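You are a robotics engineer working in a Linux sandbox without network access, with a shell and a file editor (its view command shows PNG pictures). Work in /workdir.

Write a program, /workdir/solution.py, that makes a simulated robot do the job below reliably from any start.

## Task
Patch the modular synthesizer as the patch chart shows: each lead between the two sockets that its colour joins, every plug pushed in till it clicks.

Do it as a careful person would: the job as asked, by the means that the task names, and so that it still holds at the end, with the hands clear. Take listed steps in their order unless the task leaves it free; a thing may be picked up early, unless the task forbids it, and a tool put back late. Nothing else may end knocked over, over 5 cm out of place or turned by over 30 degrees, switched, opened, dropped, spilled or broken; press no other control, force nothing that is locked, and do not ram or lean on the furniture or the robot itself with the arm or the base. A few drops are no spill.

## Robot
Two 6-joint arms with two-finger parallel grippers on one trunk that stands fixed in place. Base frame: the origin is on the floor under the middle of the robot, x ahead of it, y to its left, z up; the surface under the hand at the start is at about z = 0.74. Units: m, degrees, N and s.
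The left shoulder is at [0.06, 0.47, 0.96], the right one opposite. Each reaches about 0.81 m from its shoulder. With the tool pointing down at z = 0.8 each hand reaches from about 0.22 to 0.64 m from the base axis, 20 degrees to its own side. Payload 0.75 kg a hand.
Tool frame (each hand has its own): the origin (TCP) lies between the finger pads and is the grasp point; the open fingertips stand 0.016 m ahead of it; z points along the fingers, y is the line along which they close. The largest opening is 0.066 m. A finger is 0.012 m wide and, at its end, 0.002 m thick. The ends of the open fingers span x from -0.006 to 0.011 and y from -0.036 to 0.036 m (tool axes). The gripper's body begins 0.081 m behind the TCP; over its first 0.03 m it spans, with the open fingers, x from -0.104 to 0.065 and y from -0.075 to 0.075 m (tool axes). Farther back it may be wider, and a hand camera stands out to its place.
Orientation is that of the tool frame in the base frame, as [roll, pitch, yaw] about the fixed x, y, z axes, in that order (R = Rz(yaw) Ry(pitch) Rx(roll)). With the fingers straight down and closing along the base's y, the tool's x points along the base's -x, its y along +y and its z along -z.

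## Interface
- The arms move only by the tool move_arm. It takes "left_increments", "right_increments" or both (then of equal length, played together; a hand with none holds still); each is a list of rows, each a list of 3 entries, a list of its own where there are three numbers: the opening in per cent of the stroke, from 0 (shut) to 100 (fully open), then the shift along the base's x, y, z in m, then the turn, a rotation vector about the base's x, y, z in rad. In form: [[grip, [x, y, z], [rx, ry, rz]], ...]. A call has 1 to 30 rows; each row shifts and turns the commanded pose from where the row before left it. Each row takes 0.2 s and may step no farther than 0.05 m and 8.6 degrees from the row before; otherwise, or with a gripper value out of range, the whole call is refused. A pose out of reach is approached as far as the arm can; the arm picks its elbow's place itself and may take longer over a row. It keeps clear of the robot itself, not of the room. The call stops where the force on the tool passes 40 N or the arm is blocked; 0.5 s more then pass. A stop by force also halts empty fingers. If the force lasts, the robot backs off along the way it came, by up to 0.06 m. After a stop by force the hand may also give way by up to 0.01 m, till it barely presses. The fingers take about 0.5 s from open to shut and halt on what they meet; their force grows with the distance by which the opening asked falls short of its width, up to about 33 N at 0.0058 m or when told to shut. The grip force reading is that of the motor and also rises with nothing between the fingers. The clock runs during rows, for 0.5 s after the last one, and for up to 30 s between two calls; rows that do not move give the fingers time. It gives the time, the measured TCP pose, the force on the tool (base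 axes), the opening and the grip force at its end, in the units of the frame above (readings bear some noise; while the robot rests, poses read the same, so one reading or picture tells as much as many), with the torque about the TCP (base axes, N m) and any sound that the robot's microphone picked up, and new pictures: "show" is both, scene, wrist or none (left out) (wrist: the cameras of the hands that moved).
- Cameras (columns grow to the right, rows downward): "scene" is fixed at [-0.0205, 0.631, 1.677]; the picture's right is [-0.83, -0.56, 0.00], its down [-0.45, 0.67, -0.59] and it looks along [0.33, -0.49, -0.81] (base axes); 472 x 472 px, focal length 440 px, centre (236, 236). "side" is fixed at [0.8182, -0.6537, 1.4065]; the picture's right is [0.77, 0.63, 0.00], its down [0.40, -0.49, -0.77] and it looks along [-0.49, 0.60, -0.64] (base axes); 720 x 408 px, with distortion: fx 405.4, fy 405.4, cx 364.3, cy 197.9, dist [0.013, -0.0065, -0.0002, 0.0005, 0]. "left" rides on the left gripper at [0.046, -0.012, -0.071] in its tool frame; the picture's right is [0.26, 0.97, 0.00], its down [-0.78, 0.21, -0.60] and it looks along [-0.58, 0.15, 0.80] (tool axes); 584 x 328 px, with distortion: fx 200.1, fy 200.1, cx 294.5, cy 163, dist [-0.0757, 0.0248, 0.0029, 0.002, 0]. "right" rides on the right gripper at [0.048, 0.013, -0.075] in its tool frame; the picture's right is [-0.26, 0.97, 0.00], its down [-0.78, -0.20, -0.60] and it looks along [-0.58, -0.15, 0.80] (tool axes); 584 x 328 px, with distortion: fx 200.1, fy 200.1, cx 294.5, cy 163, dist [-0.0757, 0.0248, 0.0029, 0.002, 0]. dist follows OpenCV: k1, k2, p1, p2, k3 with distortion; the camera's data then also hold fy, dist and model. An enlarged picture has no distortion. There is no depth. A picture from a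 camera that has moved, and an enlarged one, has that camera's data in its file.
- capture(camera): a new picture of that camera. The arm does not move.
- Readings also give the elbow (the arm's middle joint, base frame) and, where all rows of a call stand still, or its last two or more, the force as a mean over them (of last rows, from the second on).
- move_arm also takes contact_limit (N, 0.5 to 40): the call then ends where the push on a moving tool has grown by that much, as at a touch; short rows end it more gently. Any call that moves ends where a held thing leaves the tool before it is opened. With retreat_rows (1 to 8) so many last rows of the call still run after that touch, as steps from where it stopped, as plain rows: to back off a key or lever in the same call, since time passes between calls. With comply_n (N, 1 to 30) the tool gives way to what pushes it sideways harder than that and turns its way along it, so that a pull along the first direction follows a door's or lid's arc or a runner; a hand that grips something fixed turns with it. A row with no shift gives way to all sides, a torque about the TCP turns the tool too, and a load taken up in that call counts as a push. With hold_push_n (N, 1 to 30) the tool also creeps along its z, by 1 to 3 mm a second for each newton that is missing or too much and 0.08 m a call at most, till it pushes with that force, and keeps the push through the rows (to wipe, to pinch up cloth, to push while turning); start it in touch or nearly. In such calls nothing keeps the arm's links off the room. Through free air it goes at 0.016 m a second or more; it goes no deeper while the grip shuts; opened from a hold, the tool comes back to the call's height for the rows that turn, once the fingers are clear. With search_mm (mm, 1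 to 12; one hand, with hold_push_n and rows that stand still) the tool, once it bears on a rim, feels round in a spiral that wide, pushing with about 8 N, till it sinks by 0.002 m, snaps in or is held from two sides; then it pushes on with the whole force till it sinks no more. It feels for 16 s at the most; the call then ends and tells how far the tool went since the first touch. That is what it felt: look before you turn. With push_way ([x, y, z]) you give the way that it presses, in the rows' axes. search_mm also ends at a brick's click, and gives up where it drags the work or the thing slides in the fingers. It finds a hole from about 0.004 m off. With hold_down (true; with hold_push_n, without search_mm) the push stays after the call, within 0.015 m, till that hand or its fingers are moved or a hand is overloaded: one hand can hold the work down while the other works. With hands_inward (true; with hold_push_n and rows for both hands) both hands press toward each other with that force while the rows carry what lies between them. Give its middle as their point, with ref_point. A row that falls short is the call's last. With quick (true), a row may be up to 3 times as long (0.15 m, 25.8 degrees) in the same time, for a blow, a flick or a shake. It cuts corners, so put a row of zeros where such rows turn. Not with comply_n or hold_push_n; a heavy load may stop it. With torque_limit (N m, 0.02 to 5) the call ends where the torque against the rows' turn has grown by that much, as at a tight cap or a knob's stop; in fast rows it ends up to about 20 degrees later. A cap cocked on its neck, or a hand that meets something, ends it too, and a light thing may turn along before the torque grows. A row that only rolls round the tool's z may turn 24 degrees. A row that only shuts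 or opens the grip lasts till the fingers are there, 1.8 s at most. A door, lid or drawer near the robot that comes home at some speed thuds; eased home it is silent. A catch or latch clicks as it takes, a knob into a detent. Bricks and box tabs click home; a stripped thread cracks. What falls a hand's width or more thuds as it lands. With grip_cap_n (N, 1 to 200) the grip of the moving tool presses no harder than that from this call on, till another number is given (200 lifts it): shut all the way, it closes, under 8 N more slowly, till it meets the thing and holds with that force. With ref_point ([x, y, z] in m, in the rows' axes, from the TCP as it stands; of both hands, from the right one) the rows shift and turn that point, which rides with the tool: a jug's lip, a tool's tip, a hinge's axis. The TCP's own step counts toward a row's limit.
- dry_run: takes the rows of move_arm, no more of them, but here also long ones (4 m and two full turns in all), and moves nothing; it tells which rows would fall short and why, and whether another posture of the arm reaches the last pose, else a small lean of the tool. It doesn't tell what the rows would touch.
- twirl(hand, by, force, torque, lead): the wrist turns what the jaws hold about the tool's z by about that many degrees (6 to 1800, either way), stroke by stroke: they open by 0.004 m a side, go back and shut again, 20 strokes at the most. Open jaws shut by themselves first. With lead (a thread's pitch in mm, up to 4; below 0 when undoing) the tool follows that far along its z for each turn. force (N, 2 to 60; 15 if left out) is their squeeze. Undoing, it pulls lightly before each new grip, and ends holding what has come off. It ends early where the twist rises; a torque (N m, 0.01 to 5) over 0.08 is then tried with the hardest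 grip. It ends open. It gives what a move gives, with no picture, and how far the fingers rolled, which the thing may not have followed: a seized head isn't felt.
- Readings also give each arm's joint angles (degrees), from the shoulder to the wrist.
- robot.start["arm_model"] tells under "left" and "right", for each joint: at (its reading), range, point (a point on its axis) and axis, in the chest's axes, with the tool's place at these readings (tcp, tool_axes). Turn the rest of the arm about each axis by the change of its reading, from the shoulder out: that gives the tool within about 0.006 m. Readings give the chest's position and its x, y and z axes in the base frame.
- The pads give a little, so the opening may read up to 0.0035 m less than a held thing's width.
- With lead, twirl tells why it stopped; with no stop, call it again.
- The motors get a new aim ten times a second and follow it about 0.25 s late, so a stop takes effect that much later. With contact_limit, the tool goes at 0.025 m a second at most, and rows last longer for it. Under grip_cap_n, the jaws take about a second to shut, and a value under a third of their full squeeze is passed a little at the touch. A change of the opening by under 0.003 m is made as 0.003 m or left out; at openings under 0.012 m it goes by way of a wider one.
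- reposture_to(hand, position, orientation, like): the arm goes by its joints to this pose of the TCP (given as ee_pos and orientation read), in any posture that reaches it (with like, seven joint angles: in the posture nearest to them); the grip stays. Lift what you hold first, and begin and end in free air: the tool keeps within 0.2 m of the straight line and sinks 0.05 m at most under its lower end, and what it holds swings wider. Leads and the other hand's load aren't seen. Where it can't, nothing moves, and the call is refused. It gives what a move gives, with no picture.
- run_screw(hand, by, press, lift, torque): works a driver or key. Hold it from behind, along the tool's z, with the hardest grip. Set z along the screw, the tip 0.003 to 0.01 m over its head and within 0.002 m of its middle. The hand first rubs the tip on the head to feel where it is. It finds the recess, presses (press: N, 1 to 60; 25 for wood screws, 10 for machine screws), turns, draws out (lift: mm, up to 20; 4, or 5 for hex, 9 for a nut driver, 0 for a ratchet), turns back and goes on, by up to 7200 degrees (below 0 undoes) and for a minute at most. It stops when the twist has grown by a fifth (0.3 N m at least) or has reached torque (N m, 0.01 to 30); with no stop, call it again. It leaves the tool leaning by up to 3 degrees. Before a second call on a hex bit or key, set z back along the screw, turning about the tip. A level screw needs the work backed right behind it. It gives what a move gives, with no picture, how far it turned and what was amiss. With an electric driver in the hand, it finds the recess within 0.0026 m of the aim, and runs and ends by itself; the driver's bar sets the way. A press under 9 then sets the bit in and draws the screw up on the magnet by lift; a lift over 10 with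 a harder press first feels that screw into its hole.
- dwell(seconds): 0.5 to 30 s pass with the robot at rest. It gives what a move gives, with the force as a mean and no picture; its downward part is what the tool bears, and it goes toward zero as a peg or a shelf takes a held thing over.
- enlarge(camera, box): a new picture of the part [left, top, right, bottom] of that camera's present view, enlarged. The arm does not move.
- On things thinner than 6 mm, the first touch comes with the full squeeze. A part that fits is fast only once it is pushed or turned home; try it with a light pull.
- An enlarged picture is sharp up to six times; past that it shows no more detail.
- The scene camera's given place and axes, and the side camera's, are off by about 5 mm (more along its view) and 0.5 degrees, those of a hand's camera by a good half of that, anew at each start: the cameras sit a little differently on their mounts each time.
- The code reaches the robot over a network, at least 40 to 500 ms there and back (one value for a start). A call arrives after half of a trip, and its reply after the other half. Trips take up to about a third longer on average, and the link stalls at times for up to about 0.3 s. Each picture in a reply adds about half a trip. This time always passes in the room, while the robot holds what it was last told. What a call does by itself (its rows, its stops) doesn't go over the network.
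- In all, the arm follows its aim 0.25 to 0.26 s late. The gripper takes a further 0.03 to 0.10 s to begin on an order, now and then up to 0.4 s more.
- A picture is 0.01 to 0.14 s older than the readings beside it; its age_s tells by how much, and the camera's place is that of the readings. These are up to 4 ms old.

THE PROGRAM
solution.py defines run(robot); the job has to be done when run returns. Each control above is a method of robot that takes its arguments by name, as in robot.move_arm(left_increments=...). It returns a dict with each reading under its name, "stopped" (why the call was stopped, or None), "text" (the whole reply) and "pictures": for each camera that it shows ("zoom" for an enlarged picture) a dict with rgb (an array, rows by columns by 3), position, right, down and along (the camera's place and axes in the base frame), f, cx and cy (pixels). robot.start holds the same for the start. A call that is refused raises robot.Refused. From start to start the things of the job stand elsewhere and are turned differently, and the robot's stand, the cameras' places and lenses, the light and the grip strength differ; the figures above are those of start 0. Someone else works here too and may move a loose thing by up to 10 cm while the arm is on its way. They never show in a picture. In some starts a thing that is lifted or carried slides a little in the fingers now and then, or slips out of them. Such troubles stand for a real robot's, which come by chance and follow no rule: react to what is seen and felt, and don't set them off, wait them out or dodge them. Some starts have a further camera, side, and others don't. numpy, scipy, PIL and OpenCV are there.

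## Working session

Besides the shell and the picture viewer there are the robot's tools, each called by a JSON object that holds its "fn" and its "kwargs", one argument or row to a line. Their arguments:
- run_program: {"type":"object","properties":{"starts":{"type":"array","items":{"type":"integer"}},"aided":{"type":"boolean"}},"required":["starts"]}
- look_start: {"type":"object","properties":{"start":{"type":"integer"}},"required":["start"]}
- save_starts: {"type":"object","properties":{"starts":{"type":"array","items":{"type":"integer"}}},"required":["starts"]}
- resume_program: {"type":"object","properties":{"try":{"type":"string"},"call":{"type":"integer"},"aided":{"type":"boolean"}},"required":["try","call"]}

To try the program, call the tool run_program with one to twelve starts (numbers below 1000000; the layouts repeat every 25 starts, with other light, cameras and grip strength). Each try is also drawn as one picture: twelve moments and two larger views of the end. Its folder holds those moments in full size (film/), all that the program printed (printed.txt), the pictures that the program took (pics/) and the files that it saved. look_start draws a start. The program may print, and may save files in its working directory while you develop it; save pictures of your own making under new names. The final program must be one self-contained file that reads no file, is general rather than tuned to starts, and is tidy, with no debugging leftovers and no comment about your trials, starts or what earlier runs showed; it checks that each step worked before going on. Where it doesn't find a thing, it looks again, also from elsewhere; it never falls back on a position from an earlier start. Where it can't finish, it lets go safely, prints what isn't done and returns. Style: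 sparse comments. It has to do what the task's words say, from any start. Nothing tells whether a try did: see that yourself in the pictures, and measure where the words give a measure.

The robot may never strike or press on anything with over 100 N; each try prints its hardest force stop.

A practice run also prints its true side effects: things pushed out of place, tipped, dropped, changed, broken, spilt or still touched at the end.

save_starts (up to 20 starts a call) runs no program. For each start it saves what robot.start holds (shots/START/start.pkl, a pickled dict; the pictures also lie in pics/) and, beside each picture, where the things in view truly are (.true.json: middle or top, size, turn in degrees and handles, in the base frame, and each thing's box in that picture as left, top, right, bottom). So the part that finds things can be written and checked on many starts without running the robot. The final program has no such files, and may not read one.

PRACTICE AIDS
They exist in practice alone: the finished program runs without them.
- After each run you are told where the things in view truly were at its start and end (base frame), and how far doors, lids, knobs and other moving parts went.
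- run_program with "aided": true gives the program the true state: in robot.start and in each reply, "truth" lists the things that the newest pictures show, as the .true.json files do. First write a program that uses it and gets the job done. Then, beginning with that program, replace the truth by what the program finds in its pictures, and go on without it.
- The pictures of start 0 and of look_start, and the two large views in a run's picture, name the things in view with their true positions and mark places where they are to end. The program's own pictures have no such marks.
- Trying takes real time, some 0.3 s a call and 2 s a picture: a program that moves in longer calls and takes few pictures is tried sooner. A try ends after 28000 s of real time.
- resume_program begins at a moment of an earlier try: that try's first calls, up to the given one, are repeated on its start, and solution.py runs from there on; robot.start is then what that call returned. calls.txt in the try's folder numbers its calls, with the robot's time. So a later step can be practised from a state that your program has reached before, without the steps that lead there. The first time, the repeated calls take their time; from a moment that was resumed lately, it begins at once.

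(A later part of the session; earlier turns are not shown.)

```bash
cd /workdir; cat src/e_rig.py src/f_find.py
```

```text
# ---------------------------------------------------------------- moving and looking

STAND_FRONT, STAND_TOP = 0.19, 0.835
# How far plugged cables arch beyond their sockets, and the pull that tells of a caught one.
LOOP, GUARD = np.array([0.12, 0.12, 0.105]), 7


class Rig:
    """The two arms and what they have to keep clear of."""

    def __init__(self, robot):
        self.robot = robot
        self.left, self.right = self.arms = [Arm(robot.start, side) for side in ('left', 'right')]
        self.panel = pose([0.48, 0, 0.8])
        self.chart = None
        self.seated = {}
        self.colour = None
        self.clicks, self.time = 0, 0

    @property
    def table(self):
        return place(self.panel)[2] - PANEL_HEIGHT

    def other(self, arm):
        return self.right if arm is self.left else self.left

    def call(self, name, **arguments):
        try:
            reply = getattr(self.robot, name)(**arguments)
        except self.robot.Refused as refusal:
            raise Failed('%s was refused: %s' % (name, refusal))
        self.clicks += any('snap' in line or 'click' in line for line in reply['text'].split('\n') if line.startswith('heard'))
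        if 'left_ee_pos' in reply:
            self.time = reply['time']
            for arm in self.arms:
                arm.read(reply)
        return reply

    def room(self, points, without=None):
        """Distance from points to the table, the synthesizer with its knobs and plugs, the chart and the robot's stand."""
        local = (points - place(self.panel)) @ self.panel[:3, :3]
        gap = np.minimum(points[..., 2] - self.table, box_distance(local, CASE_LOW, CASE_HIGH))
        posts = [(knob, 0.011, 0.017) for knob in KNOBS]
        posts += [(SOCKETS[key], BARREL_RADIUS, 0.052) for key in self.seated if key != without]
        near = gap < 0.11
        close, least = local[near], gap[near]
        for foot, radius, height in posts:
            aside = np.hypot(close[:, 0] - foot[0], close[:, 1] - foot[1]) - radius
            above = close[:, 2] - height
            least = np.minimum(least, np.hypot(over(aside), over(above)) + np.minimum(np.maximum(aside, above), 0))
        gap[near] = least
        stand = np.hypot(over(points[..., 0] - STAND_FRONT), over(points[..., 2] - STAND_TOP))
        return np.minimum.reduce([gap, stand, self.chart_distance(points)])

    def chart_distance(self, points):
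        sheet = pose([0.55, 0, self.table]) @ ry(-CHART_LEAN) if self.chart is None else self.chart
        local = (points - place(sheet)) @ sheet[:3, :3]
        return box_distance(local, np.array([-0.2, -CHART_HALF_WIDTH, -0.25]), np.array([CHART_HEIGHT, CHART_HALF_WIDTH, 0.003]))

    def body(self, arm, joints, opening=None, hold=None):
        points, radii = arm.balls(joints, arm.opening if opening is None else opening)
        radii = radii + np.minimum(0.3 * radii, 0.006)
        if hold is not None:
            points = np.concatenate([points, apply(arm.forward(joints) @ hold, PLUG_BALLS[:, :3])], -2)
            radii = np.r_[radii, PLUG_BALLS[:, 3]]
        return points, radii

    def clearance(self, body, against=None, without=None):
        points, radii = body
        gap = (self.room(points, without) - radii).min(-1)
        return gap if against is None else np.minimum(gap, apart(body, against))

    def headroom(self, body):
        """Distance from a body to the space through which the plugged cables arch."""
        points, radii = body
        sockets = np.array([SOCKETS[key] for key in self.seated] or [-Z])
        local = (points - place(self.panel)) @ self.panel[:3, :3]
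        return (box_distance(local, sockets.min(0) - LOOP, sockets.max(0) + LOOP) - radii).min(-1)

    def standing(self, arm):
        return self.body(arm, arm.joints, hold=arm.hold)

    def drive(self, arm, commands, show='none', **options):
        commands = np.clip(commands, *JOINT_STOPS)
        rows = arm.rows(commands)
        for first in range(0, len(rows), 30):
            reply = self.call('move_arm', show=show if first + 30 >= len(rows) else 'none',
                              **{arm.side + '_increments': rows[first:first + 30]}, **options)
            if reply['stopped'] or 'out of reach' in reply['text']:
                for each in self.arms:
                    each.command, each.adrift = each.reading - sag(each.joints), True
                raise Stopped('the %s arm fell short: %s' % (arm.side, reply['stopped'] or 'out of reach'))
        arm.command = commands[-1]
        return reply

    def resync(self, arm):
        """Sets the commanded pose anew, since a stop leaves it unknown."""
        command, arm.adrift = np.clip(arm.reading - sag(arm.joints), *JOINT_STOPS), False
        tool = arm.forward(command)
        self.call('reposture_to', hand=arm.side, position=place(tool).tolist(), like=list(arm.angles),
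                  orientation=Rotation.from_matrix(tool[:3, :3]).as_euler('xyz', degrees=True).tolist())
        note('resync', arm.side, (arm.reading - sag(arm.joints) - command) / DEG) #dev
        arm.command = command

    def follow(self, arm, path, speed=0.2, **options):
        reply = self.drive(arm, arm.commands(path, speed), **options)
        note('   miss', arm.side, between(arm.forward(path[-1]), arm.tool)[:3] * 1000, (path[-1] - arm.joints) / DEG, arm.wrench[:3]) #dev
        return reply

    def relax(self, arm):
        self.drive(arm, np.linspace(arm.command, arm.reading - sag(arm.joints), 5)[[1, 2, 3, 4, 4]])

    def glide(self, arm, tool, speed=0.08, **options):
        """A straight move of the tool."""
        start = arm.tool
        path = arm.solve(start @ nudge(np.linspace(0, 1, 21)[1:, None] * between(start, tool)))
        if path[:, 2].min() < 8 * DEG or abs(np.diff(np.vstack([arm.joints, path]), axis=0)).max() > 0.5:
            raise Unreachable('a straight move is out of reach')
        return self.follow(arm, path, speed, **options)

    def settle(self, arm, tool, tolerance):
        miss = between(arm.tool, tool)
        if norm(miss[:3]) > tolerance or norm(miss[3:]) > 1.5 * DEG:
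            self.glide(arm, tool, 0.05)

    def guarded(self, arm, tool):
        """Whether a glide got through with no cable holding the hand back; friction stops it too, but not twice in a place."""
        stop = np.zeros(3)
        for _ in range(8):
            try:
                self.glide(arm, tool, contact_limit=GUARD)
                return True
            except Stopped:
                note('guard', arm.side, place(arm.tool) * 1000, arm.wrench[:3]) #dev
                if norm(place(arm.tool) - stop) < 0.015:
                    break
                stop = place(arm.tool)
        return False

    def set_grip(self, arm, opening):
        arm.grip = opening
        self.drive(arm, np.array([arm.command] * 2))

    def other_end(self, arm=None):
        """Where the lead in work is plugged in or held, other than by this arm; None if nowhere."""
        plugs = [each.tool @ each.hold for each in self.arms if each is not arm and each.hold is not None]
        plugs += [self.seat(key) for key, colour in self.seated.items() if colour == self.colour]
        return boot(plugs[0]) if plugs else None

    def seat(self, key):
        return self.panel @ pose(SOCKETS[key] + BARREL_END * Z) @ ry(np.pi)

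    def route(self, arm, goal):
        start, against, tether = arm.joints, self.standing(self.other(arm)), self.other_end(arm)
        opening = max(arm.opening, arm.grip)

        def paths(bends, count):
            t = np.linspace(0, 1, count + 1)[1:, None]
            return (start + t * (goal - start) + 3 * t * (1 - t) ** 2 * bends[..., None, :6]
                    + 3 * t * t * (1 - t) * bends[..., None, 6:])

        def gaps(joints):
            body = self.body(arm, joints, opening, arm.hold)
            return vec(self.clearance(body, against), self.headroom(body))

        ends = np.minimum(gaps(np.array([start, goal])), 0.035)
        share = np.linspace(0, 1, 21)[1:, None]
        span = max(abs(goal - start).max(), 0.02) * 0.08
        wanted = np.minimum(0.035, np.minimum(ends[0] + share * span, ends[1] + (1 - share) * span)) - 0.002
        allowed = max(arm.strain(start), arm.strain(goal)) + 0.01

        def faults(bends):
            joints = paths(bends, 20)
            out = over(wanted - gaps(joints)).max(-2) @ [1, 0.4] + 0.1 * over(arm.strain(joints) - allowed).max(-1)
            if tether is not None and arm.hold is not None:
                reach = norm(boot(arm.forward(joints) @ arm.hold) - tether)
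                out += over(reach - np.maximum(reach[..., [0, -1]].max(-1, keepdims=True), LEASH)).max(-1) * 0.3
            return out

        bends = np.zeros(12)
        if faults(bends) > 0.004:
            bends, _ = minimise(lambda b: 100 * faults(b) + 0.3 * norm(b * np.tile([1, 1, 1, 0.4, 0.4, 0.2], 2)),
                                bends, np.full(12, 0.7), rounds=12, size=50, first=150)
            if gaps(paths(bends, 40))[:, 0].min() < min(ends[:, 0].min(), 0.004) - 0.004:
                raise Unreachable('no free way for the %s arm' % arm.side)
        return paths(bends, 40)

    def travel(self, arm, goal, speed=None, **options):
        if arm.adrift:
            self.resync(arm)
        return self.follow(arm, self.route(arm, goal), speed or (0.2 if arm.hold is None else 0.15), **options)

    def view(self, arm, reply=None):
        reply = reply or self.call('capture', camera=arm.side)
        return View(reply['pictures'][arm.side], arm.tool @ arm.mount, arm.cast)

    def zoom(self, arm, points, margin):
        """An enlarged picture from a hand's camera that takes in the points."""
        camera, lens = arm.tool @ arm.mount, arm.lens
        pixels = np.nan_to_num(lens.project(np.reshape(points, (-1, 3)), camera))
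        pad = lens.f[0] * margin / norm(np.reshape(points, (-1, 3)) - place(camera)).min()
        half = np.minimum(np.maximum(np.ptp(pixels, axis=0) / 2 + pad, lens.size / 12), lens.size / 2 - 1)
        middle = np.clip((pixels.min(0) + pixels.max(0)) / 2, half, lens.size - 1 - half)
        box = np.r_[middle - half, middle + half].round().astype(int).tolist()
        return View(self.call('enlarge', camera=arm.side, box=box)['pictures']['zoom'], camera, arm.cast)

    def viewpoint(self, arm, point, distance, azimuth=None, tilt=25 * DEG, roll=0.0, aim=-13 * DEG):
        """Joint angles from which the hand's camera sees a point, the tool about as azimuth, tilt and roll say."""
        if azimuth is None:
            azimuth = np.arctan2(*(point - arm.shoulder)[1::-1])
        wish, against = np.array([azimuth, tilt, roll, distance]), self.standing(self.other(arm))

        def joints(x):
            return arm.solve(pose(point) @ rz(x[..., 0]) @ ry(np.pi - x[..., 1]) @ rz(x[..., 2])
                             @ pose(-place(arm.mount) - x[..., 3:] * vec(np.sin(aim), 0, np.cos(aim))))

        def cost(x):
            q = joints(x)
            body = self.body(arm, q, max(arm.opening, arm.grip), arm.hold)
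            return (30 * arm.strain(q) + 300 * over(0.025 - self.clearance(body, against)) + 50 * over(0.02 - self.headroom(body))
                    + (((x - wish) * [1, 1.5, 0.7, 8]) ** 2).sum(-1))

        best, _ = minimise(cost, wish, [1.2, 0.7, 1.5, 0.6 * distance], rounds=8, size=100, first=400)
        if arm.strain(joints(best)) > 0.02:
            raise Unreachable('no view for the %s hand' % arm.side)
        return joints(best)

    def look(self, arm, point, distance, **wish):
        return self.view(arm, self.travel(arm, self.viewpoint(arm, point, distance, **wish), show='wrist'))

    def park(self, arm):
        goal = arm.solve(pose(arm.shoulder + [0.3, -0.04 * arm.sign, 0]) @ ry(np.pi))
        if abs(goal - arm.joints).max() > 0.05:
            self.travel(arm, goal)

    def level(self, view, camera):
        """The panel's pose on the table, from a camera's pose in its frame."""
        panel = view.pose @ inv(camera)
        ray = place(panel) - place(view.pose)
        middle = place(panel) + ray * (place(self.panel)[2] - place(panel)[2]) / ray[2]
        return pose(middle) @ rz(np.arctan2(panel[1, 0], panel[0, 0]))

    def glimpse(self):
        """A rough place of the panel, from the fixed camera."""
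        picture = self.call('capture', camera='scene')['pictures']['scene']
        view = View(picture, camera_pose(picture))
        sighting = sight_panel(view, self.panel)
        if sighting:
            self.panel = self.level(view, sighting[0])

    def panel_moved(self, arm, view):
        """Whether the synthesizer has left its place; if so, it is found again."""
        rings = find_rings(view, self.panel, (0.08, 0.17))
        note('rings', len(rings), (norm(RINGS[:, None] - rings).min(0) < 0.004).sum()) #dev
        if (norm(RINGS[:, None] - rings).min(0) < 0.004).sum() > max(1, len(rings) / 2):
            return False
        for distance in (0.24, 0.3):
            view = self.look(arm, place(self.panel), distance)
            sighting = sight_panel(view, self.panel)
            if sighting:
                panel = self.level(view, sighting[0])
                if norm(apply(panel, RINGS) - apply(self.panel, RINGS)).max() > 0.004:
                    self.panel = panel
                    return True
                break
        return False

    def read_chart(self):
        point, marks = np.array([0.76, place(self.panel)[1], self.table + 0.1]), {}
        for arm, distance, tilt, aside in ((self.left, 0.5, 45, 0), (self.right, 0.42, 35, 0), (self.left, 0.38, 25, 0.15),
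                                           (self.right, 0.45, 45, -0.15), (self.left, 0.33, 30, 0), (self.right, 0.33, 15, 0)):
            arm.grip = 0.012
            view = self.look(arm, point + aside * Y * (self.chart is None), distance, tilt=tilt * DEG, aim=-14 * DEG)
            chart = find_chart(view, self.table)
            if chart is not None:
                self.chart, point = chart, apply(chart, CHART_DOTS[:len(RINGS)]).mean(0)
                marks.update(read_chart(view, chart))
            self.park(arm)
            patch = {colour: [key for key in marks if marks[key] == colour] for colour in COLOURS}
            note('chart', None if chart is None else place(chart), patch) #dev
            if all(len(keys) == 2 for keys in patch.values()):
                return patch
            marks = {key: colour for key, colour in marks.items() if len(patch[colour]) <= 2}
        raise Failed('the chart could not be read')

    def calibrate(self):
        for arm in self.arms:
            self.park(arm)
        self.glimpse()
        calibration = Calibration(self.arms, self.panel)
        for arm in self.arms:
            for shift in ([0.45, 0.03, -0.06], [0.5, 0.1, -0.08], [0.4, -0.05, -0.04]):
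                tool = pose(arm.shoulder + np.multiply(shift, [1, arm.sign, 1])) @ ry(190 * DEG)
                picture = self.travel(arm, arm.solve(tool), show='wrist')['pictures'][arm.side]
                arm.cast = colour_cast(picture['rgb'])
                edges = finger_edges(View(picture, arm.given_mount), arm.opening)
                if edges and len(edges[0]) > 45:
                    calibration.edges.append((arm, *edges))
                    break
            calibration.solve()
            arm.grip, seen = 0.012, 0
            for aside, distance, swing, tilt, roll in SURVEY:
                point = apply(self.panel, [[-0.02, aside * arm.sign, 0]])[0]
                azimuth = np.arctan2(*(point - arm.shoulder)[1::-1]) + swing * DEG * arm.sign
                try:
                    view = self.look(arm, point, distance, azimuth=azimuth, tilt=tilt * DEG, roll=roll * DEG * arm.sign)
                except Unreachable:
                    continue
                sighting = sight_panel(view, self.panel, 6 if seen > 1 else 8)
                if sighting and (seen < 2 or norm(place(self.panel @ sighting[0]) - place(view.pose)) < 0.015):
                    calibration.sightings.append((arm, arm.reading, *sighting))
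                    self.panel, seen = calibration.solve(), seen + 1
                if seen == 7:
                    break
            if seen < 4:
                raise Failed('the panel was not found')
            self.park(arm)
        note('calibrated', np.sort(abs(calibration.misfit(calibration.values)[28:28 + 6 * len(calibration.sightings)]))[[-1, -5, -15]]) #dev


# Views of the panel: place along it, distance, and the tool's swing, tilt and roll.
SURVEY = [(0, 0.33, 0, 25, 0), (0, 0.27, 0, 35, 50), (0.04, 0.2, 25, 30, -50), (0.04, 0.22, 0, 25, -130),
          (0, 0.19, 0, 30, 0), (0.05, 0.2, -25, 20, 90), (0, 0.21, -10, 35, 140), (0, 0.38, 0, 30, 20), (0.05, 0.25, 15, 15, 0),
          (0, 0.25, -15, 35, -30), (-0.03, 0.28, 0, 45, 30), (0.03, 0.18, 10, 30, 40)]


def bulk(body):
    """A body without its fingers."""
    return body[0][..., 2 * len(FINGER_BALLS):, :], body[1][2 * len(FINGER_BALLS):]


def apart(body, other):
    (a, a_radii), (b, b_radii) = body, other
    squares = dot(a, a)[..., :, None] + dot(b, b)[..., None, :] - 2 * a @ np.swapaxes(b, -1, -2)
    return (np.sqrt(over(squares)) - a_radii[:, None] - b_radii).min((-1, -2))


# ---------------------------------------------------------------- finding loose plugs

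class Finder(Rig):
    def __init__(self, robot):
        super().__init__(robot)
        self.hints = {colour: [] for colour in COLOURS}

    def case_distance(self, points):
        return box_distance((points - place(self.panel)) @ self.panel[:3, :3] * [1, 1, 0] - 0.03 * Z, CASE_LOW, CASE_HIGH)

    def support(self, view, ray):
        """Where a ray meets a barrel that lies on the synthesizer or on the table; None if it meets neither."""
        eye = place(view.pose)
        top, low = (eye + ray * (height + BARREL_RADIUS - eye[2]) / ray[2] for height in (place(self.panel)[2], self.table))
        point = top if self.case_distance(top) < 0 else low
        clear = self.chart_distance(np.linspace(eye, point, 80)).min() > 0.002
        return point if clear and 0.12 < point[0] < 0.85 and abs(point[1]) < 0.8 else None

    def locate(self, view, colour, guess):
        """A loose plug near a guessed place, with its score: lying flat if that fits, else in any pose."""
        ray = unit(guess - place(view.pose))
        point, flat = self.support(view, ray), (None, -1)
        if point is not None:
            flat = fit_plug(view, colour, near(facing(point, X)), [0.002, 0.015, 0.015, 6.3, 0.2])
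        if flat[1] > 0.8:
            return flat
        sight = facing(guess - 0.01 * ray, ray)
        plug, score = fit_plug(view, colour, lambda x: pose(apply(sight, x[..., None, :3])[..., 0, :]) @ rz(x[..., 3])
                               @ ry(np.pi / 2 + x[..., 4]), [0.015, 0.015, 0.05, 6.3, 1.6])
        return (plug, score - 0.1) if score - 0.1 > flat[1] and self.room(ends(plug)).min() > -0.006 else flat

    def raised(self, view, plug):
        """A loose plug's pose allowing for its lying on another, which its size in a close picture tells."""
        ray = unit(place(plug) - place(view.pose))
        higher, _ = fit_plug(view, self.colour, lambda x: pose(x[..., :1] * ray / ray[2]) @ near(plug)(x[..., :5] * [0, 1, 1, 1, 1]),
                             [0.012, 0.003, 0.006, 0.1, 0.2])
        note('raised', (ends(higher) - ends(plug))[:, 2] * 1000) #dev
        return higher if (ends(higher) - ends(plug))[:, 2].mean() > 0.007 else plug

    def spot(self, arm, view):
        """The loose plugs of the lead in work that a picture shows, and places that deserve another look."""
        known = [self.seat(key) for key in self.seated if self.seated[key] == self.colour]
        known += [each.tool @ each.hold for each in self.arms if each.hold is not None]
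        found, doubts = [], []
        for ray in barrels(view, self.colour, self.table + BARREL_RADIUS)[:6]:
            point = self.support(view, ray)
            if point is None or len(found + known) > 1 or any(hidden(view, point, plug, 0.004) for plug in known + found):
                continue
            plug, score = self.locate(view, self.colour, point)
            note('   spot', self.colour, place(plug) * 1000, axis(plug), score) #dev
            if 0.45 < score < 0.85:
                plug, score = self.locate(self.zoom(arm, place(plug), 0.055), self.colour, place(plug))
                note('   spot zoomed', place(plug) * 1000, axis(plug), score) #dev
            if any(hidden(view, place(plug), each) for each in known + found):
                continue
            if score > 0.7 and view.shows(place(plug) + np.outer([-0.025, 0.025], axis(plug))).all():
                found.append(plug)
            elif score > 0.45 or not view.shows(point, 25):
                doubts.append(point)
        return found, doubts

    def remember(self, view):
        """Notes where the leads that come later seem to lie."""
        for colour in [each for each in COLOURS if not self.hints[each] and each not in (self.colour, *self.seated.values())]:
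            for ray in barrels(view, colour, self.table + BARREL_RADIUS)[:3]:
                point = self.support(view, ray)
                if point is not None and self.case_distance(point) > 0 and self.locate(view, colour, point)[1] > 0.7:
                    self.hints[colour] = [point]
                    break

    def covered(self, arm, view, points):
        """Which places the hand's camera sees well: near enough, clear of the fingers and with nothing in the way."""
        sight = points - place(view.pose)
        local = sight @ arm.tool[:3, :3]
        free = self.room(points - np.array([0.02, 0.04, 0.07, 0.12])[:, None, None, None] * unit(sight)).min(0) > 0
        return (free & (norm(sight) < 0.45) & (local[..., 0] > -0.4 * local[..., 2])
                & view.shows(points, 0.03 * view.f[0] / norm(sight)[..., None]))

    def find(self, arms, views):
        """Loose plugs of the lead in work and the picture of them; looks at the likeliest place not yet seen."""
        points = vec(*np.mgrid[0.22:0.8:0.02, -0.72:0.73:0.02], self.table + BARREL_RADIUS)
        points[self.case_distance(points) < 0, 2] += PANEL_HEIGHT
        aside = points[..., 1] - place(self.panel)[1]
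        hints, tether = self.hints[self.colour], self.other_end()
        if hints or tether is not None:
            odds = sum(np.exp(-norm((points - hint)[..., :2]) / 0.07) for hint in hints) + np.full(aside.shape, 0.002)
        else:
            odds = np.exp(-((points[..., 0] - 0.55) / 0.15) ** 2 - ((abs(aside) - 0.32) / 0.2) ** 2) + 0.01
        odds *= (self.chart_distance(points) > 0.005) * (1 if tether is None else norm(points - tether) < CORD + 0.08)
        odds *= np.max([arm.sign * aside > -0.15 for arm in arms], 0)
        doubts, visited = [], []
        for turn in range(views):
            point = doubts.pop(0) if doubts else points.reshape(-1, 3)[blur(odds, 2.5).argmax()]
            visited.append(point)
            arm = max(arms, key=lambda arm: arm.sign * (point - place(self.panel))[1])
            if len(arms) > 1:
                self.park(self.other(arm))
            arm.grip = STROKE
            odds *= np.where(norm((points - point)[..., :2]) < 0.05, 0.3, 1)
            try:
                view = self.look(arm, point, 0.27 if hints else 0.34, tilt=(8, 20, 0)[turn % 3] * DEG, aim=-15 * DEG)
            except Unreachable:
                continue
            odds *= np.where(self.covered(arm, view, points), 0.02, 1)
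            self.remember(view)
            found, doubts = self.spot(arm, view)
            doubts = [each for each in doubts if norm(visited - each).min() > 0.06]
            note('find', self.colour, point, [place(each) * 1000 for each in found], len(doubts)) #dev
            if found:
                others = [hint for hint in hints if len(found) < 2 and norm(hint - place(found[0])) > 0.1]
                self.hints[self.colour] = others[-1:] + [place(plug) for plug in found]
                return found, view
        raise Failed('no loose %s plug was found' % self.colour)
```

```bash
cd /workdir; cat src/g_hand.py
```

```text
# ---------------------------------------------------------------- handling plugs

PAD = 0.0037
# Places along a plug where the fingers close on it.
PIN_GRIP, BARREL_GRIP, REAR_GRIP = 0.034, -0.004, -0.009
# Ever wider searches for a held plug: their spread, their handicap, and the score that ends the searching.
SLIPS = [(np.full(5, 1.5), 0, np.inf), (np.full(5, 3.0), 0.1, 1.45), ([2.5, 2, 2.5, 2, 4.3], 0.15, np.inf)]
SURE_IN_HAND, WORST_PICK = 0.9, 6.5


def grasp(angle, along, depth):
    """A plug's pose in the tool's frame: its angle to the fingers, where on it they close, and where in them it lies."""
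    return pose(vec(PAD, 0, depth)) @ ry(angle) @ pose(vec(0, 0, -along))


def grip_place(hold):
    return dot([PAD, 0, 0.008] - place(hold), axis(hold))


def grip_angle(hold):
    return np.arctan2(hold[0, 2], hold[2, 2])


def squared(hold):
    """A hold as the shut fingers make it: midway between them and parallel to them."""
    return pose(place(hold) * [1, 0, 1]) @ ry(grip_angle(hold))


def by_pin(hold):
    return grip_place(hold) > BARREL_END


def from_behind(hold):
    return 8 * DEG < grip_angle(hold) < 52 * DEG and grip_place(hold) < 0.008 and norm(np.cross(
        [PAD, 0, 0.006] - place(hold), axis(hold))) < 0.007


def fits(opening, hold):
    """Whether the fingers' opening is that of this grip."""
    return 0.0035 < opening < 0.0065 if by_pin(hold) else 0.0115 < opening < 0.0155


def nearest_roll(plug, hold, tool):
    """The pose nearest to the tool's that holds the plug so."""
    tools = plug @ rz(np.linspace(-np.pi, np.pi, 1441)) @ inv(hold)
    return tools[norm(between(tool, tools)[:, 3:]).argmin()]


def posed(x):
    """A plug's pose from its place, heading and slope."""
    return pose(x[..., :3]) @ rz(x[..., 3]) @ ry(np.pi / 2 + x[..., 4])


def dangling(tool, hold):
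    """Soft cost of a hand's attitude: from behind, the cable has to hang away from the camera."""
    if from_behind(hold):
        return 5 * axis(tool, 1)[..., 2] ** 2 + 3 * over(-axis(tool, 0)[..., 2])
    return 2 * over(axis(tool)[..., 2] + 0.3)


class Handler(Finder):
    def ready_place(self, arm):
        """Where this arm passes a plug on: high enough for the cable to hang clear of the sockets."""
        return apply(self.panel, [[-0.1, 0.1 * arm.sign, 0.21]])[0]

    def stretch(self, arm, plugs):
        """How far poses of an arm's plug would overdraw its lead."""
        tether = self.other_end(arm)
        return 0 if tether is None else over(norm(boot(plugs) - tether) - LEASH)

    def clutter(self, view, plug):
        """Places around a plug where a cable or another plug lies."""
        points = place(plug) + vec(*np.mgrid[-0.06:0.06:0.0014, -0.06:0.06:0.0014], -0.004).reshape(-1, 3)
        points = points[rod_distance(points, *ends(plug)) < 0.022]
        points = points[sample(coloured(view), view.project(points)) > 0.5]
        return points[~hidden(view, points, plug, 0.002)]

    def plan_pick(self, arm, plug, pin_first=True, clutter=np.zeros((0, 3))):
        against = self.standing(self.other(arm))

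        def tools(x):
            return plug @ rz(x[..., 0]) @ inv(grasp(x[..., 1], x[..., 3], x[..., 2]))

        def cost(x, along, opening):
            tool = tools(x)
            q, before = arm.solve(tool), arm.solve(tool @ pose(-0.045 * Z))
            gap = self.clearance(self.body(arm, q, opening), against)
            local = abs(apply(inv(tool), clutter) - [PAD, 0, 0])
            caught = ((local[..., 0] < 0.008) & (local[..., 1] < opening / 2 + 0.004)).sum(-1)
            return (arm.awkward(q) + 30 * arm.strain(before) + 2000 * over(-gap) + 8 * axis(tool, 1)[..., 2] ** 2
                    + 0.5 * (x[..., 1] + 80 * DEG) ** 2 + 300 * over(x[..., 2] - 0.012) + 30 * abs(x[..., 2] - 0.004)
                    + 0.1 * ((x[..., 3] - along) / 0.004) ** 4 + np.minimum(0.06 * caught, 1.5 + 0.01 * caught))

        pin, barrel = [(PIN_GRIP, 0.022), (PIN_GRIP, 0.014)], [(REAR_GRIP, 0.027), (REAR_GRIP, 0.022)]
        options = []
        for (along, opening), penalty in zip(pin + barrel if pin_first else barrel + pin, (0, 0.3, 1.5, 1.8)):
            if not options or min(options)[0] > penalty + 0.3:
                best, value = minimise(lambda x: cost(x, along, opening), [0, -75 * DEG, 0.009, along],
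                                       [np.pi, 50 * DEG, 0.005, 0.004], size=200, first=1000)
                options.append((value + penalty, opening, best))
        value, opening, best = min(options)
        note('   pick plan', arm.side, best[:2] / DEG, best[2:] * 1000, opening, value, len(clutter), arm.solve(tools(best)) / DEG) #dev
        return value, tools(best), opening

    def pick(self, arm, plug, pin_first):
        value, tool, opening = self.plan_pick(arm, plug, pin_first)
        for _ in range(3):
            if value > WORST_PICK:
                raise Failed('the %s plug cannot be reached' % self.colour)
            arm.grip = 0.045
            self.travel(arm, arm.solve(tool @ pose(-0.045 * Z)))
            view = self.zoom(arm, ends(plug), 0.025)
            plug, score = self.locate(view, self.colour, place(plug))
            if score < 0.7:
                raise Failed('the %s plug is not where it was' % self.colour)
            plug = self.raised(view, plug)
            value, tool, opening = self.plan_pick(arm, plug, pin_first, self.clutter(view, plug))
            note('close', place(plug) * 1000, self.table * 1000, axis(plug), score, 'plan', value, opening * 1000) #dev
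            miss = between(arm.tool, tool @ pose(-0.045 * Z))
            if value < WORST_PICK and norm(miss[:3]) < 0.035 and norm(miss[3:]) < 25 * DEG:
                break
        else:
            raise Failed('no steady view of the %s plug' % self.colour)
        arm.grip = opening
        self.glide(arm, tool @ pose(-0.016 * Z))
        self.settle(arm, tool @ pose(-0.014 * Z), 0.0035)
        self.glide(arm, tool @ pose(0.001 * Z), 0.04)
        self.take(arm, plug)
        self.hints[self.colour] = [hint for hint in self.hints[self.colour] if norm(hint - place(plug)) > 0.02] or [place(plug)]
        self.glide(arm, pose(0.05 * Z) @ arm.tool)
        self.inspect(arm)

    def take(self, arm, plug):
        hold = inv(arm.tool) @ plug
        self.set_grip(arm, 0)
        note('gripped', arm.side, arm.opening * 1000, place(hold) * 1000) #dev
        if not fits(arm.opening, hold):
            self.let_go(arm)
            raise Failed('the %s hand missed the plug' % arm.side)
        arm.hold = squared(hold)

    def let_go(self, arm):
        arm.hold = None
        self.set_grip(arm, 0.026)
        self.glide(arm, arm.tool @ pose(-0.05 * Z))

    def inspect(self, arm, also=np.zeros((0, 3))):
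        """Measures where the plug lies in the fingers."""
        arm.unsure = True
        if not fits(arm.opening, arm.hold):
            raise Failed('the %s hand has lost its grip on the plug' % arm.side)
        model = slipped(arm.tool @ squared(arm.hold), grip_place(arm.hold))
        points = np.vstack([ends(arm.tool @ arm.hold), apply(arm.tool, [[-0.02, 0, 0.01], [0.02, 0, 0.01]]), also])
        for margin in (0.018, 0.04):
            view, best = self.zoom(arm, points, margin), -np.inf
            for spread, handicap, enough in SLIPS:
                plug, score = fit_plug(view, self.colour, model, spread, True)
                if score - handicap > best:
                    best, hold = score - handicap, inv(arm.tool) @ plug
                if best > enough:
                    break
            note('in hand', arm.side, place(hold) * 1000, float(grip_angle(hold) / DEG), 'along', grip_place(hold) * 1000, 'score', best, arm.opening * 1000) #dev
            if best > SURE_IN_HAND and fits(arm.opening, hold):
                arm.hold, arm.unsure = hold, False
                return view
        raise Failed('the plug was not seen in the %s hand' % arm.side)

    def plan_carry(self, arm, home, slope=0.0, more=lambda plugs, body: 0):
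        """Joint angles that bring the held plug's boot near a place; more adds to the cost of a pose."""
        against = self.standing(self.other(arm))

        def joints(x):
            return arm.solve(posed(x) @ rz(x[..., 5]) @ inv(arm.hold))

        def cost(x):
            q = joints(x)
            body = self.body(arm, q, hold=arm.hold)
            return (arm.awkward(q) + 200 * over(0.04 - self.clearance(body, against)) + 40 * over(0.02 - self.headroom(body))
                    + dangling(arm.forward(q), arm.hold) + 0.2 * x[..., 3] ** 2 + (x[..., 4] - slope) ** 2
                    + 60 * norm((boot(posed(x)) - home) * [1, 1, 2]) ** 2 + 60 * self.stretch(arm, posed(x)) + more(posed(x), body))

        best, value = minimise(cost, np.r_[home, 0, slope, 0], [0.08, 0.1, 0.06, 1.5, 0.6, np.pi], size=150, first=800)
        note('carry', arm.side, home * 1000, (boot(posed(best)) - home) * 1000, best[3:] / DEG, value, joints(best) / DEG) #dev
        return joints(best)

    def clear_place(self, arm, view):
        """Bare table beside the synthesizer, within a lead's reach of where its plugs are passed on."""
        points = vec(*np.mgrid[0.33:0.6:0.003, -0.7:0.7:0.003], self.table + 0.004)
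        others = np.max([colour_map(view, colour) for colour in COLOURS if colour != self.colour], 0)
        litter = blur(sample(others, view.project(points)) + 0.02 * ~view.shows(points), 9)
        way = (points - self.ready_place(arm))[..., :2]
        cost = (30 * litter + 100 * (norm(way) - 0.3) ** 2 + 30 * (points[..., 0] - 0.43) ** 2 + 10 * (arm.sign * way[..., 1] < 0)
                + 40 * over(0.12 - np.minimum(self.case_distance(points), self.chart_distance(points))))
        note('clear place', points.reshape(-1, 3)[cost.argmin()] * 1000, cost.min(), litter.ravel()[cost.argmin()] * 30) #dev
        return points.reshape(-1, 3)[cost.argmin()]

    def hoist(self, arm, view):
        """Lifts the whole lead off the table, out from under other things, and lowers its loose plug onto a clear place."""
        length, plug = CORD + TIP - BOOT_END, arm.tool @ arm.hold
        middle = boot(plug) - 0.12 * axis(plug)
        self.travel(arm, self.plan_carry(arm, np.r_[max(middle[0], 0.38), middle[1], self.table + length + 0.04], -70 * DEG), 0.09)
        snap(self, place(arm.tool) - 0.3 * Z, 0.45) #dev
        self.hints[self.colour] = [self.clear_place(arm, view)]
        self.inspect(arm)
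        self.travel(arm, self.plan_carry(arm, self.hints[self.colour][0] + (length - 0.01) * Z, -60 * DEG))

    def put_down(self, arm):
        """Lays the plug on the table, where a hand can get at its pin."""
        home = np.array([0.44, place(self.panel)[1] + 0.32 * arm.sign, self.table + BARREL_RADIUS])
        tether, against = self.other_end(arm), self.standing(self.other(arm))
        if tether is None and self.hints[self.colour]:
            tether = self.hints[self.colour][-1]
        others = [hint for colour in COLOURS if colour not in (self.colour, *self.seated.values()) for hint in self.hints[colour]]

        def tools(x):
            return posed(x) @ rz(x[..., 5]) @ inv(arm.hold)

        def cost(x):
            q, plug = arm.solve(tools(x)), ends(posed(x))
            gap = self.clearance(self.body(arm, q, 0.026, arm.hold), against)
            out = arm.awkward(q) + 2000 * over(0.002 - gap) + 100 * (x[..., 2] - self.table) + 10 * norm(x[..., :3] - home) ** 2
            out += 60 * (over([0.025, 0.08] - self.case_distance(plug)) + over([0.28, 0.33] - plug[..., 0])).max(-1)
            out += sum(20 * over(0.08 - norm(plug - hint).min(-1)) for hint in others)
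            out += 0.15 * x[..., 3] ** 2 + 2 * axis(tools(x), 1)[..., 2] ** 2
            return out if tether is None else out + 100 * over(norm(plug[..., 0, :] - tether) - LEASH)

        best, value = minimise(cost, np.r_[home + [0, -0.25 * arm.sign, 0.02], 0, 0.4, 0], [0.15, 0.42, 0.025, 2, 0.7, np.pi],
                               rounds=20, first=3000)
        note('put down', arm.side, best[:3] * 1000, best[3:] / DEG, value) #dev
        self.travel(arm, arm.solve(pose(0.1 * Z) @ tools(best)))
        self.glide(arm, tools(best), 0.06)
        self.hints[self.colour].append(best[:3])
        self.let_go(arm)

    def plan_handover(self, giver, hold):
        taker, home = self.other(giver), self.ready_place(giver)

        def joints(x):
            tools = (giver, posed(x) @ rz(x[..., 5]) @ inv(giver.hold)), (taker, posed(x) @ rz(x[..., 6]) @ inv(hold))
            return [arm.solve(tool @ pose(-back * Z)) for arm, tool in tools for back in (0, 0.045)]

        def cost(x):
            give, after, take, before = joints(x)
            a, b = self.body(giver, give, 0.022), self.body(taker, take, 0.032)
            eye = place(taker.forward(before) @ taker.mount)
            sight = np.linspace(eye, x[..., :3], 6, axis=-2)[..., :5, :], np.full(5, 0.008)
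            out = giver.awkward(give) + taker.awkward(take) + 30 * taker.strain(before) + 10 * giver.strain(after)
            out += 200 * (over(0.03 - self.clearance(a)) + over(0.03 - self.clearance(b)) + over(0.012 - apart(a, b)))
            out += 40 * (over(0.028 - np.minimum(apart(bulk(a), b), apart(a, bulk(b)))) + over(-apart(sight, a)))
            out += 40 * (over(0.02 - np.minimum(self.headroom(a), self.headroom(b))) + self.stretch(giver, posed(x)))
            out += dangling(giver.forward(give), giver.hold) + dangling(taker.forward(take), hold)
            out += 0.3 * x[..., 3] ** 2 + 2 * (x[..., 4] - 0.35) ** 2 + 30 * norm((x[..., :3] - home) * [1, 1, 2]) ** 2
            # So that the turn toward the socket leaves the cable on the giver's side.
            return out + from_behind(hold) * over(-taker.sign * take[..., 5])

        best, value = minimise(cost, np.r_[home, 0, 0.35, 0, np.pi],
                               [0.06, 0.08, 0.04, 1, 0.4, np.pi, 0.5 if from_behind(hold) else np.pi], rounds=18, size=150, first=1000)
        note('handover plan', (best[:3] - home) * 1000, best[3:] / DEG, value, joints(best)[0] / DEG, joints(best)[2] / DEG) #dev
        return value, joints(best)

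    def hand_over(self, giver, hold):
        taker = self.other(giver)
        value, (give, _, take, before) = self.plan_handover(giver, hold)
        if value > 2.5:
            giver.unsure = True
            raise Failed('the plug cannot be passed on as the %s hand holds it' % giver.side)
        if apart(self.body(giver, give, hold=giver.hold), self.standing(taker)) < 0.03:
            self.park(taker)
        planned = giver.hold
        self.travel(giver, give)
        self.inspect(giver)
        if norm(ends(giver.hold) - ends(planned)).max() > 0.012:
            return
        taker.grip = 0.04
        self.travel(taker, before)
        plug = giver.tool @ giver.hold
        seen, score = fit_plug(self.zoom(taker, ends(plug), 0.02), self.colour, near(plug), [0.005, 0.005, 0.005, 0.08, 0.08], True)
        note('taker sees', between(plug, seen)[:3] * 1000, between(plug, seen)[3:] / DEG, score) #dev
        if score > SURE_IN_HAND:
            plug = seen
        else:
            self.inspect(giver)
            plug = giver.tool @ giver.hold
        tool = nearest_roll(plug, hold, taker.forward(take))
        taker.grip = 0.03
        self.glide(taker, tool @ pose(-0.025 * Z))
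        self.glide(taker, tool, 0.05)
        self.settle(taker, tool, 0.0025)
        snap(self, place(plug) - 0.1 * Z, 0.35) #dev
        self.take(taker, plug)
        self.let_go(giver)
        self.inspect(taker)
```

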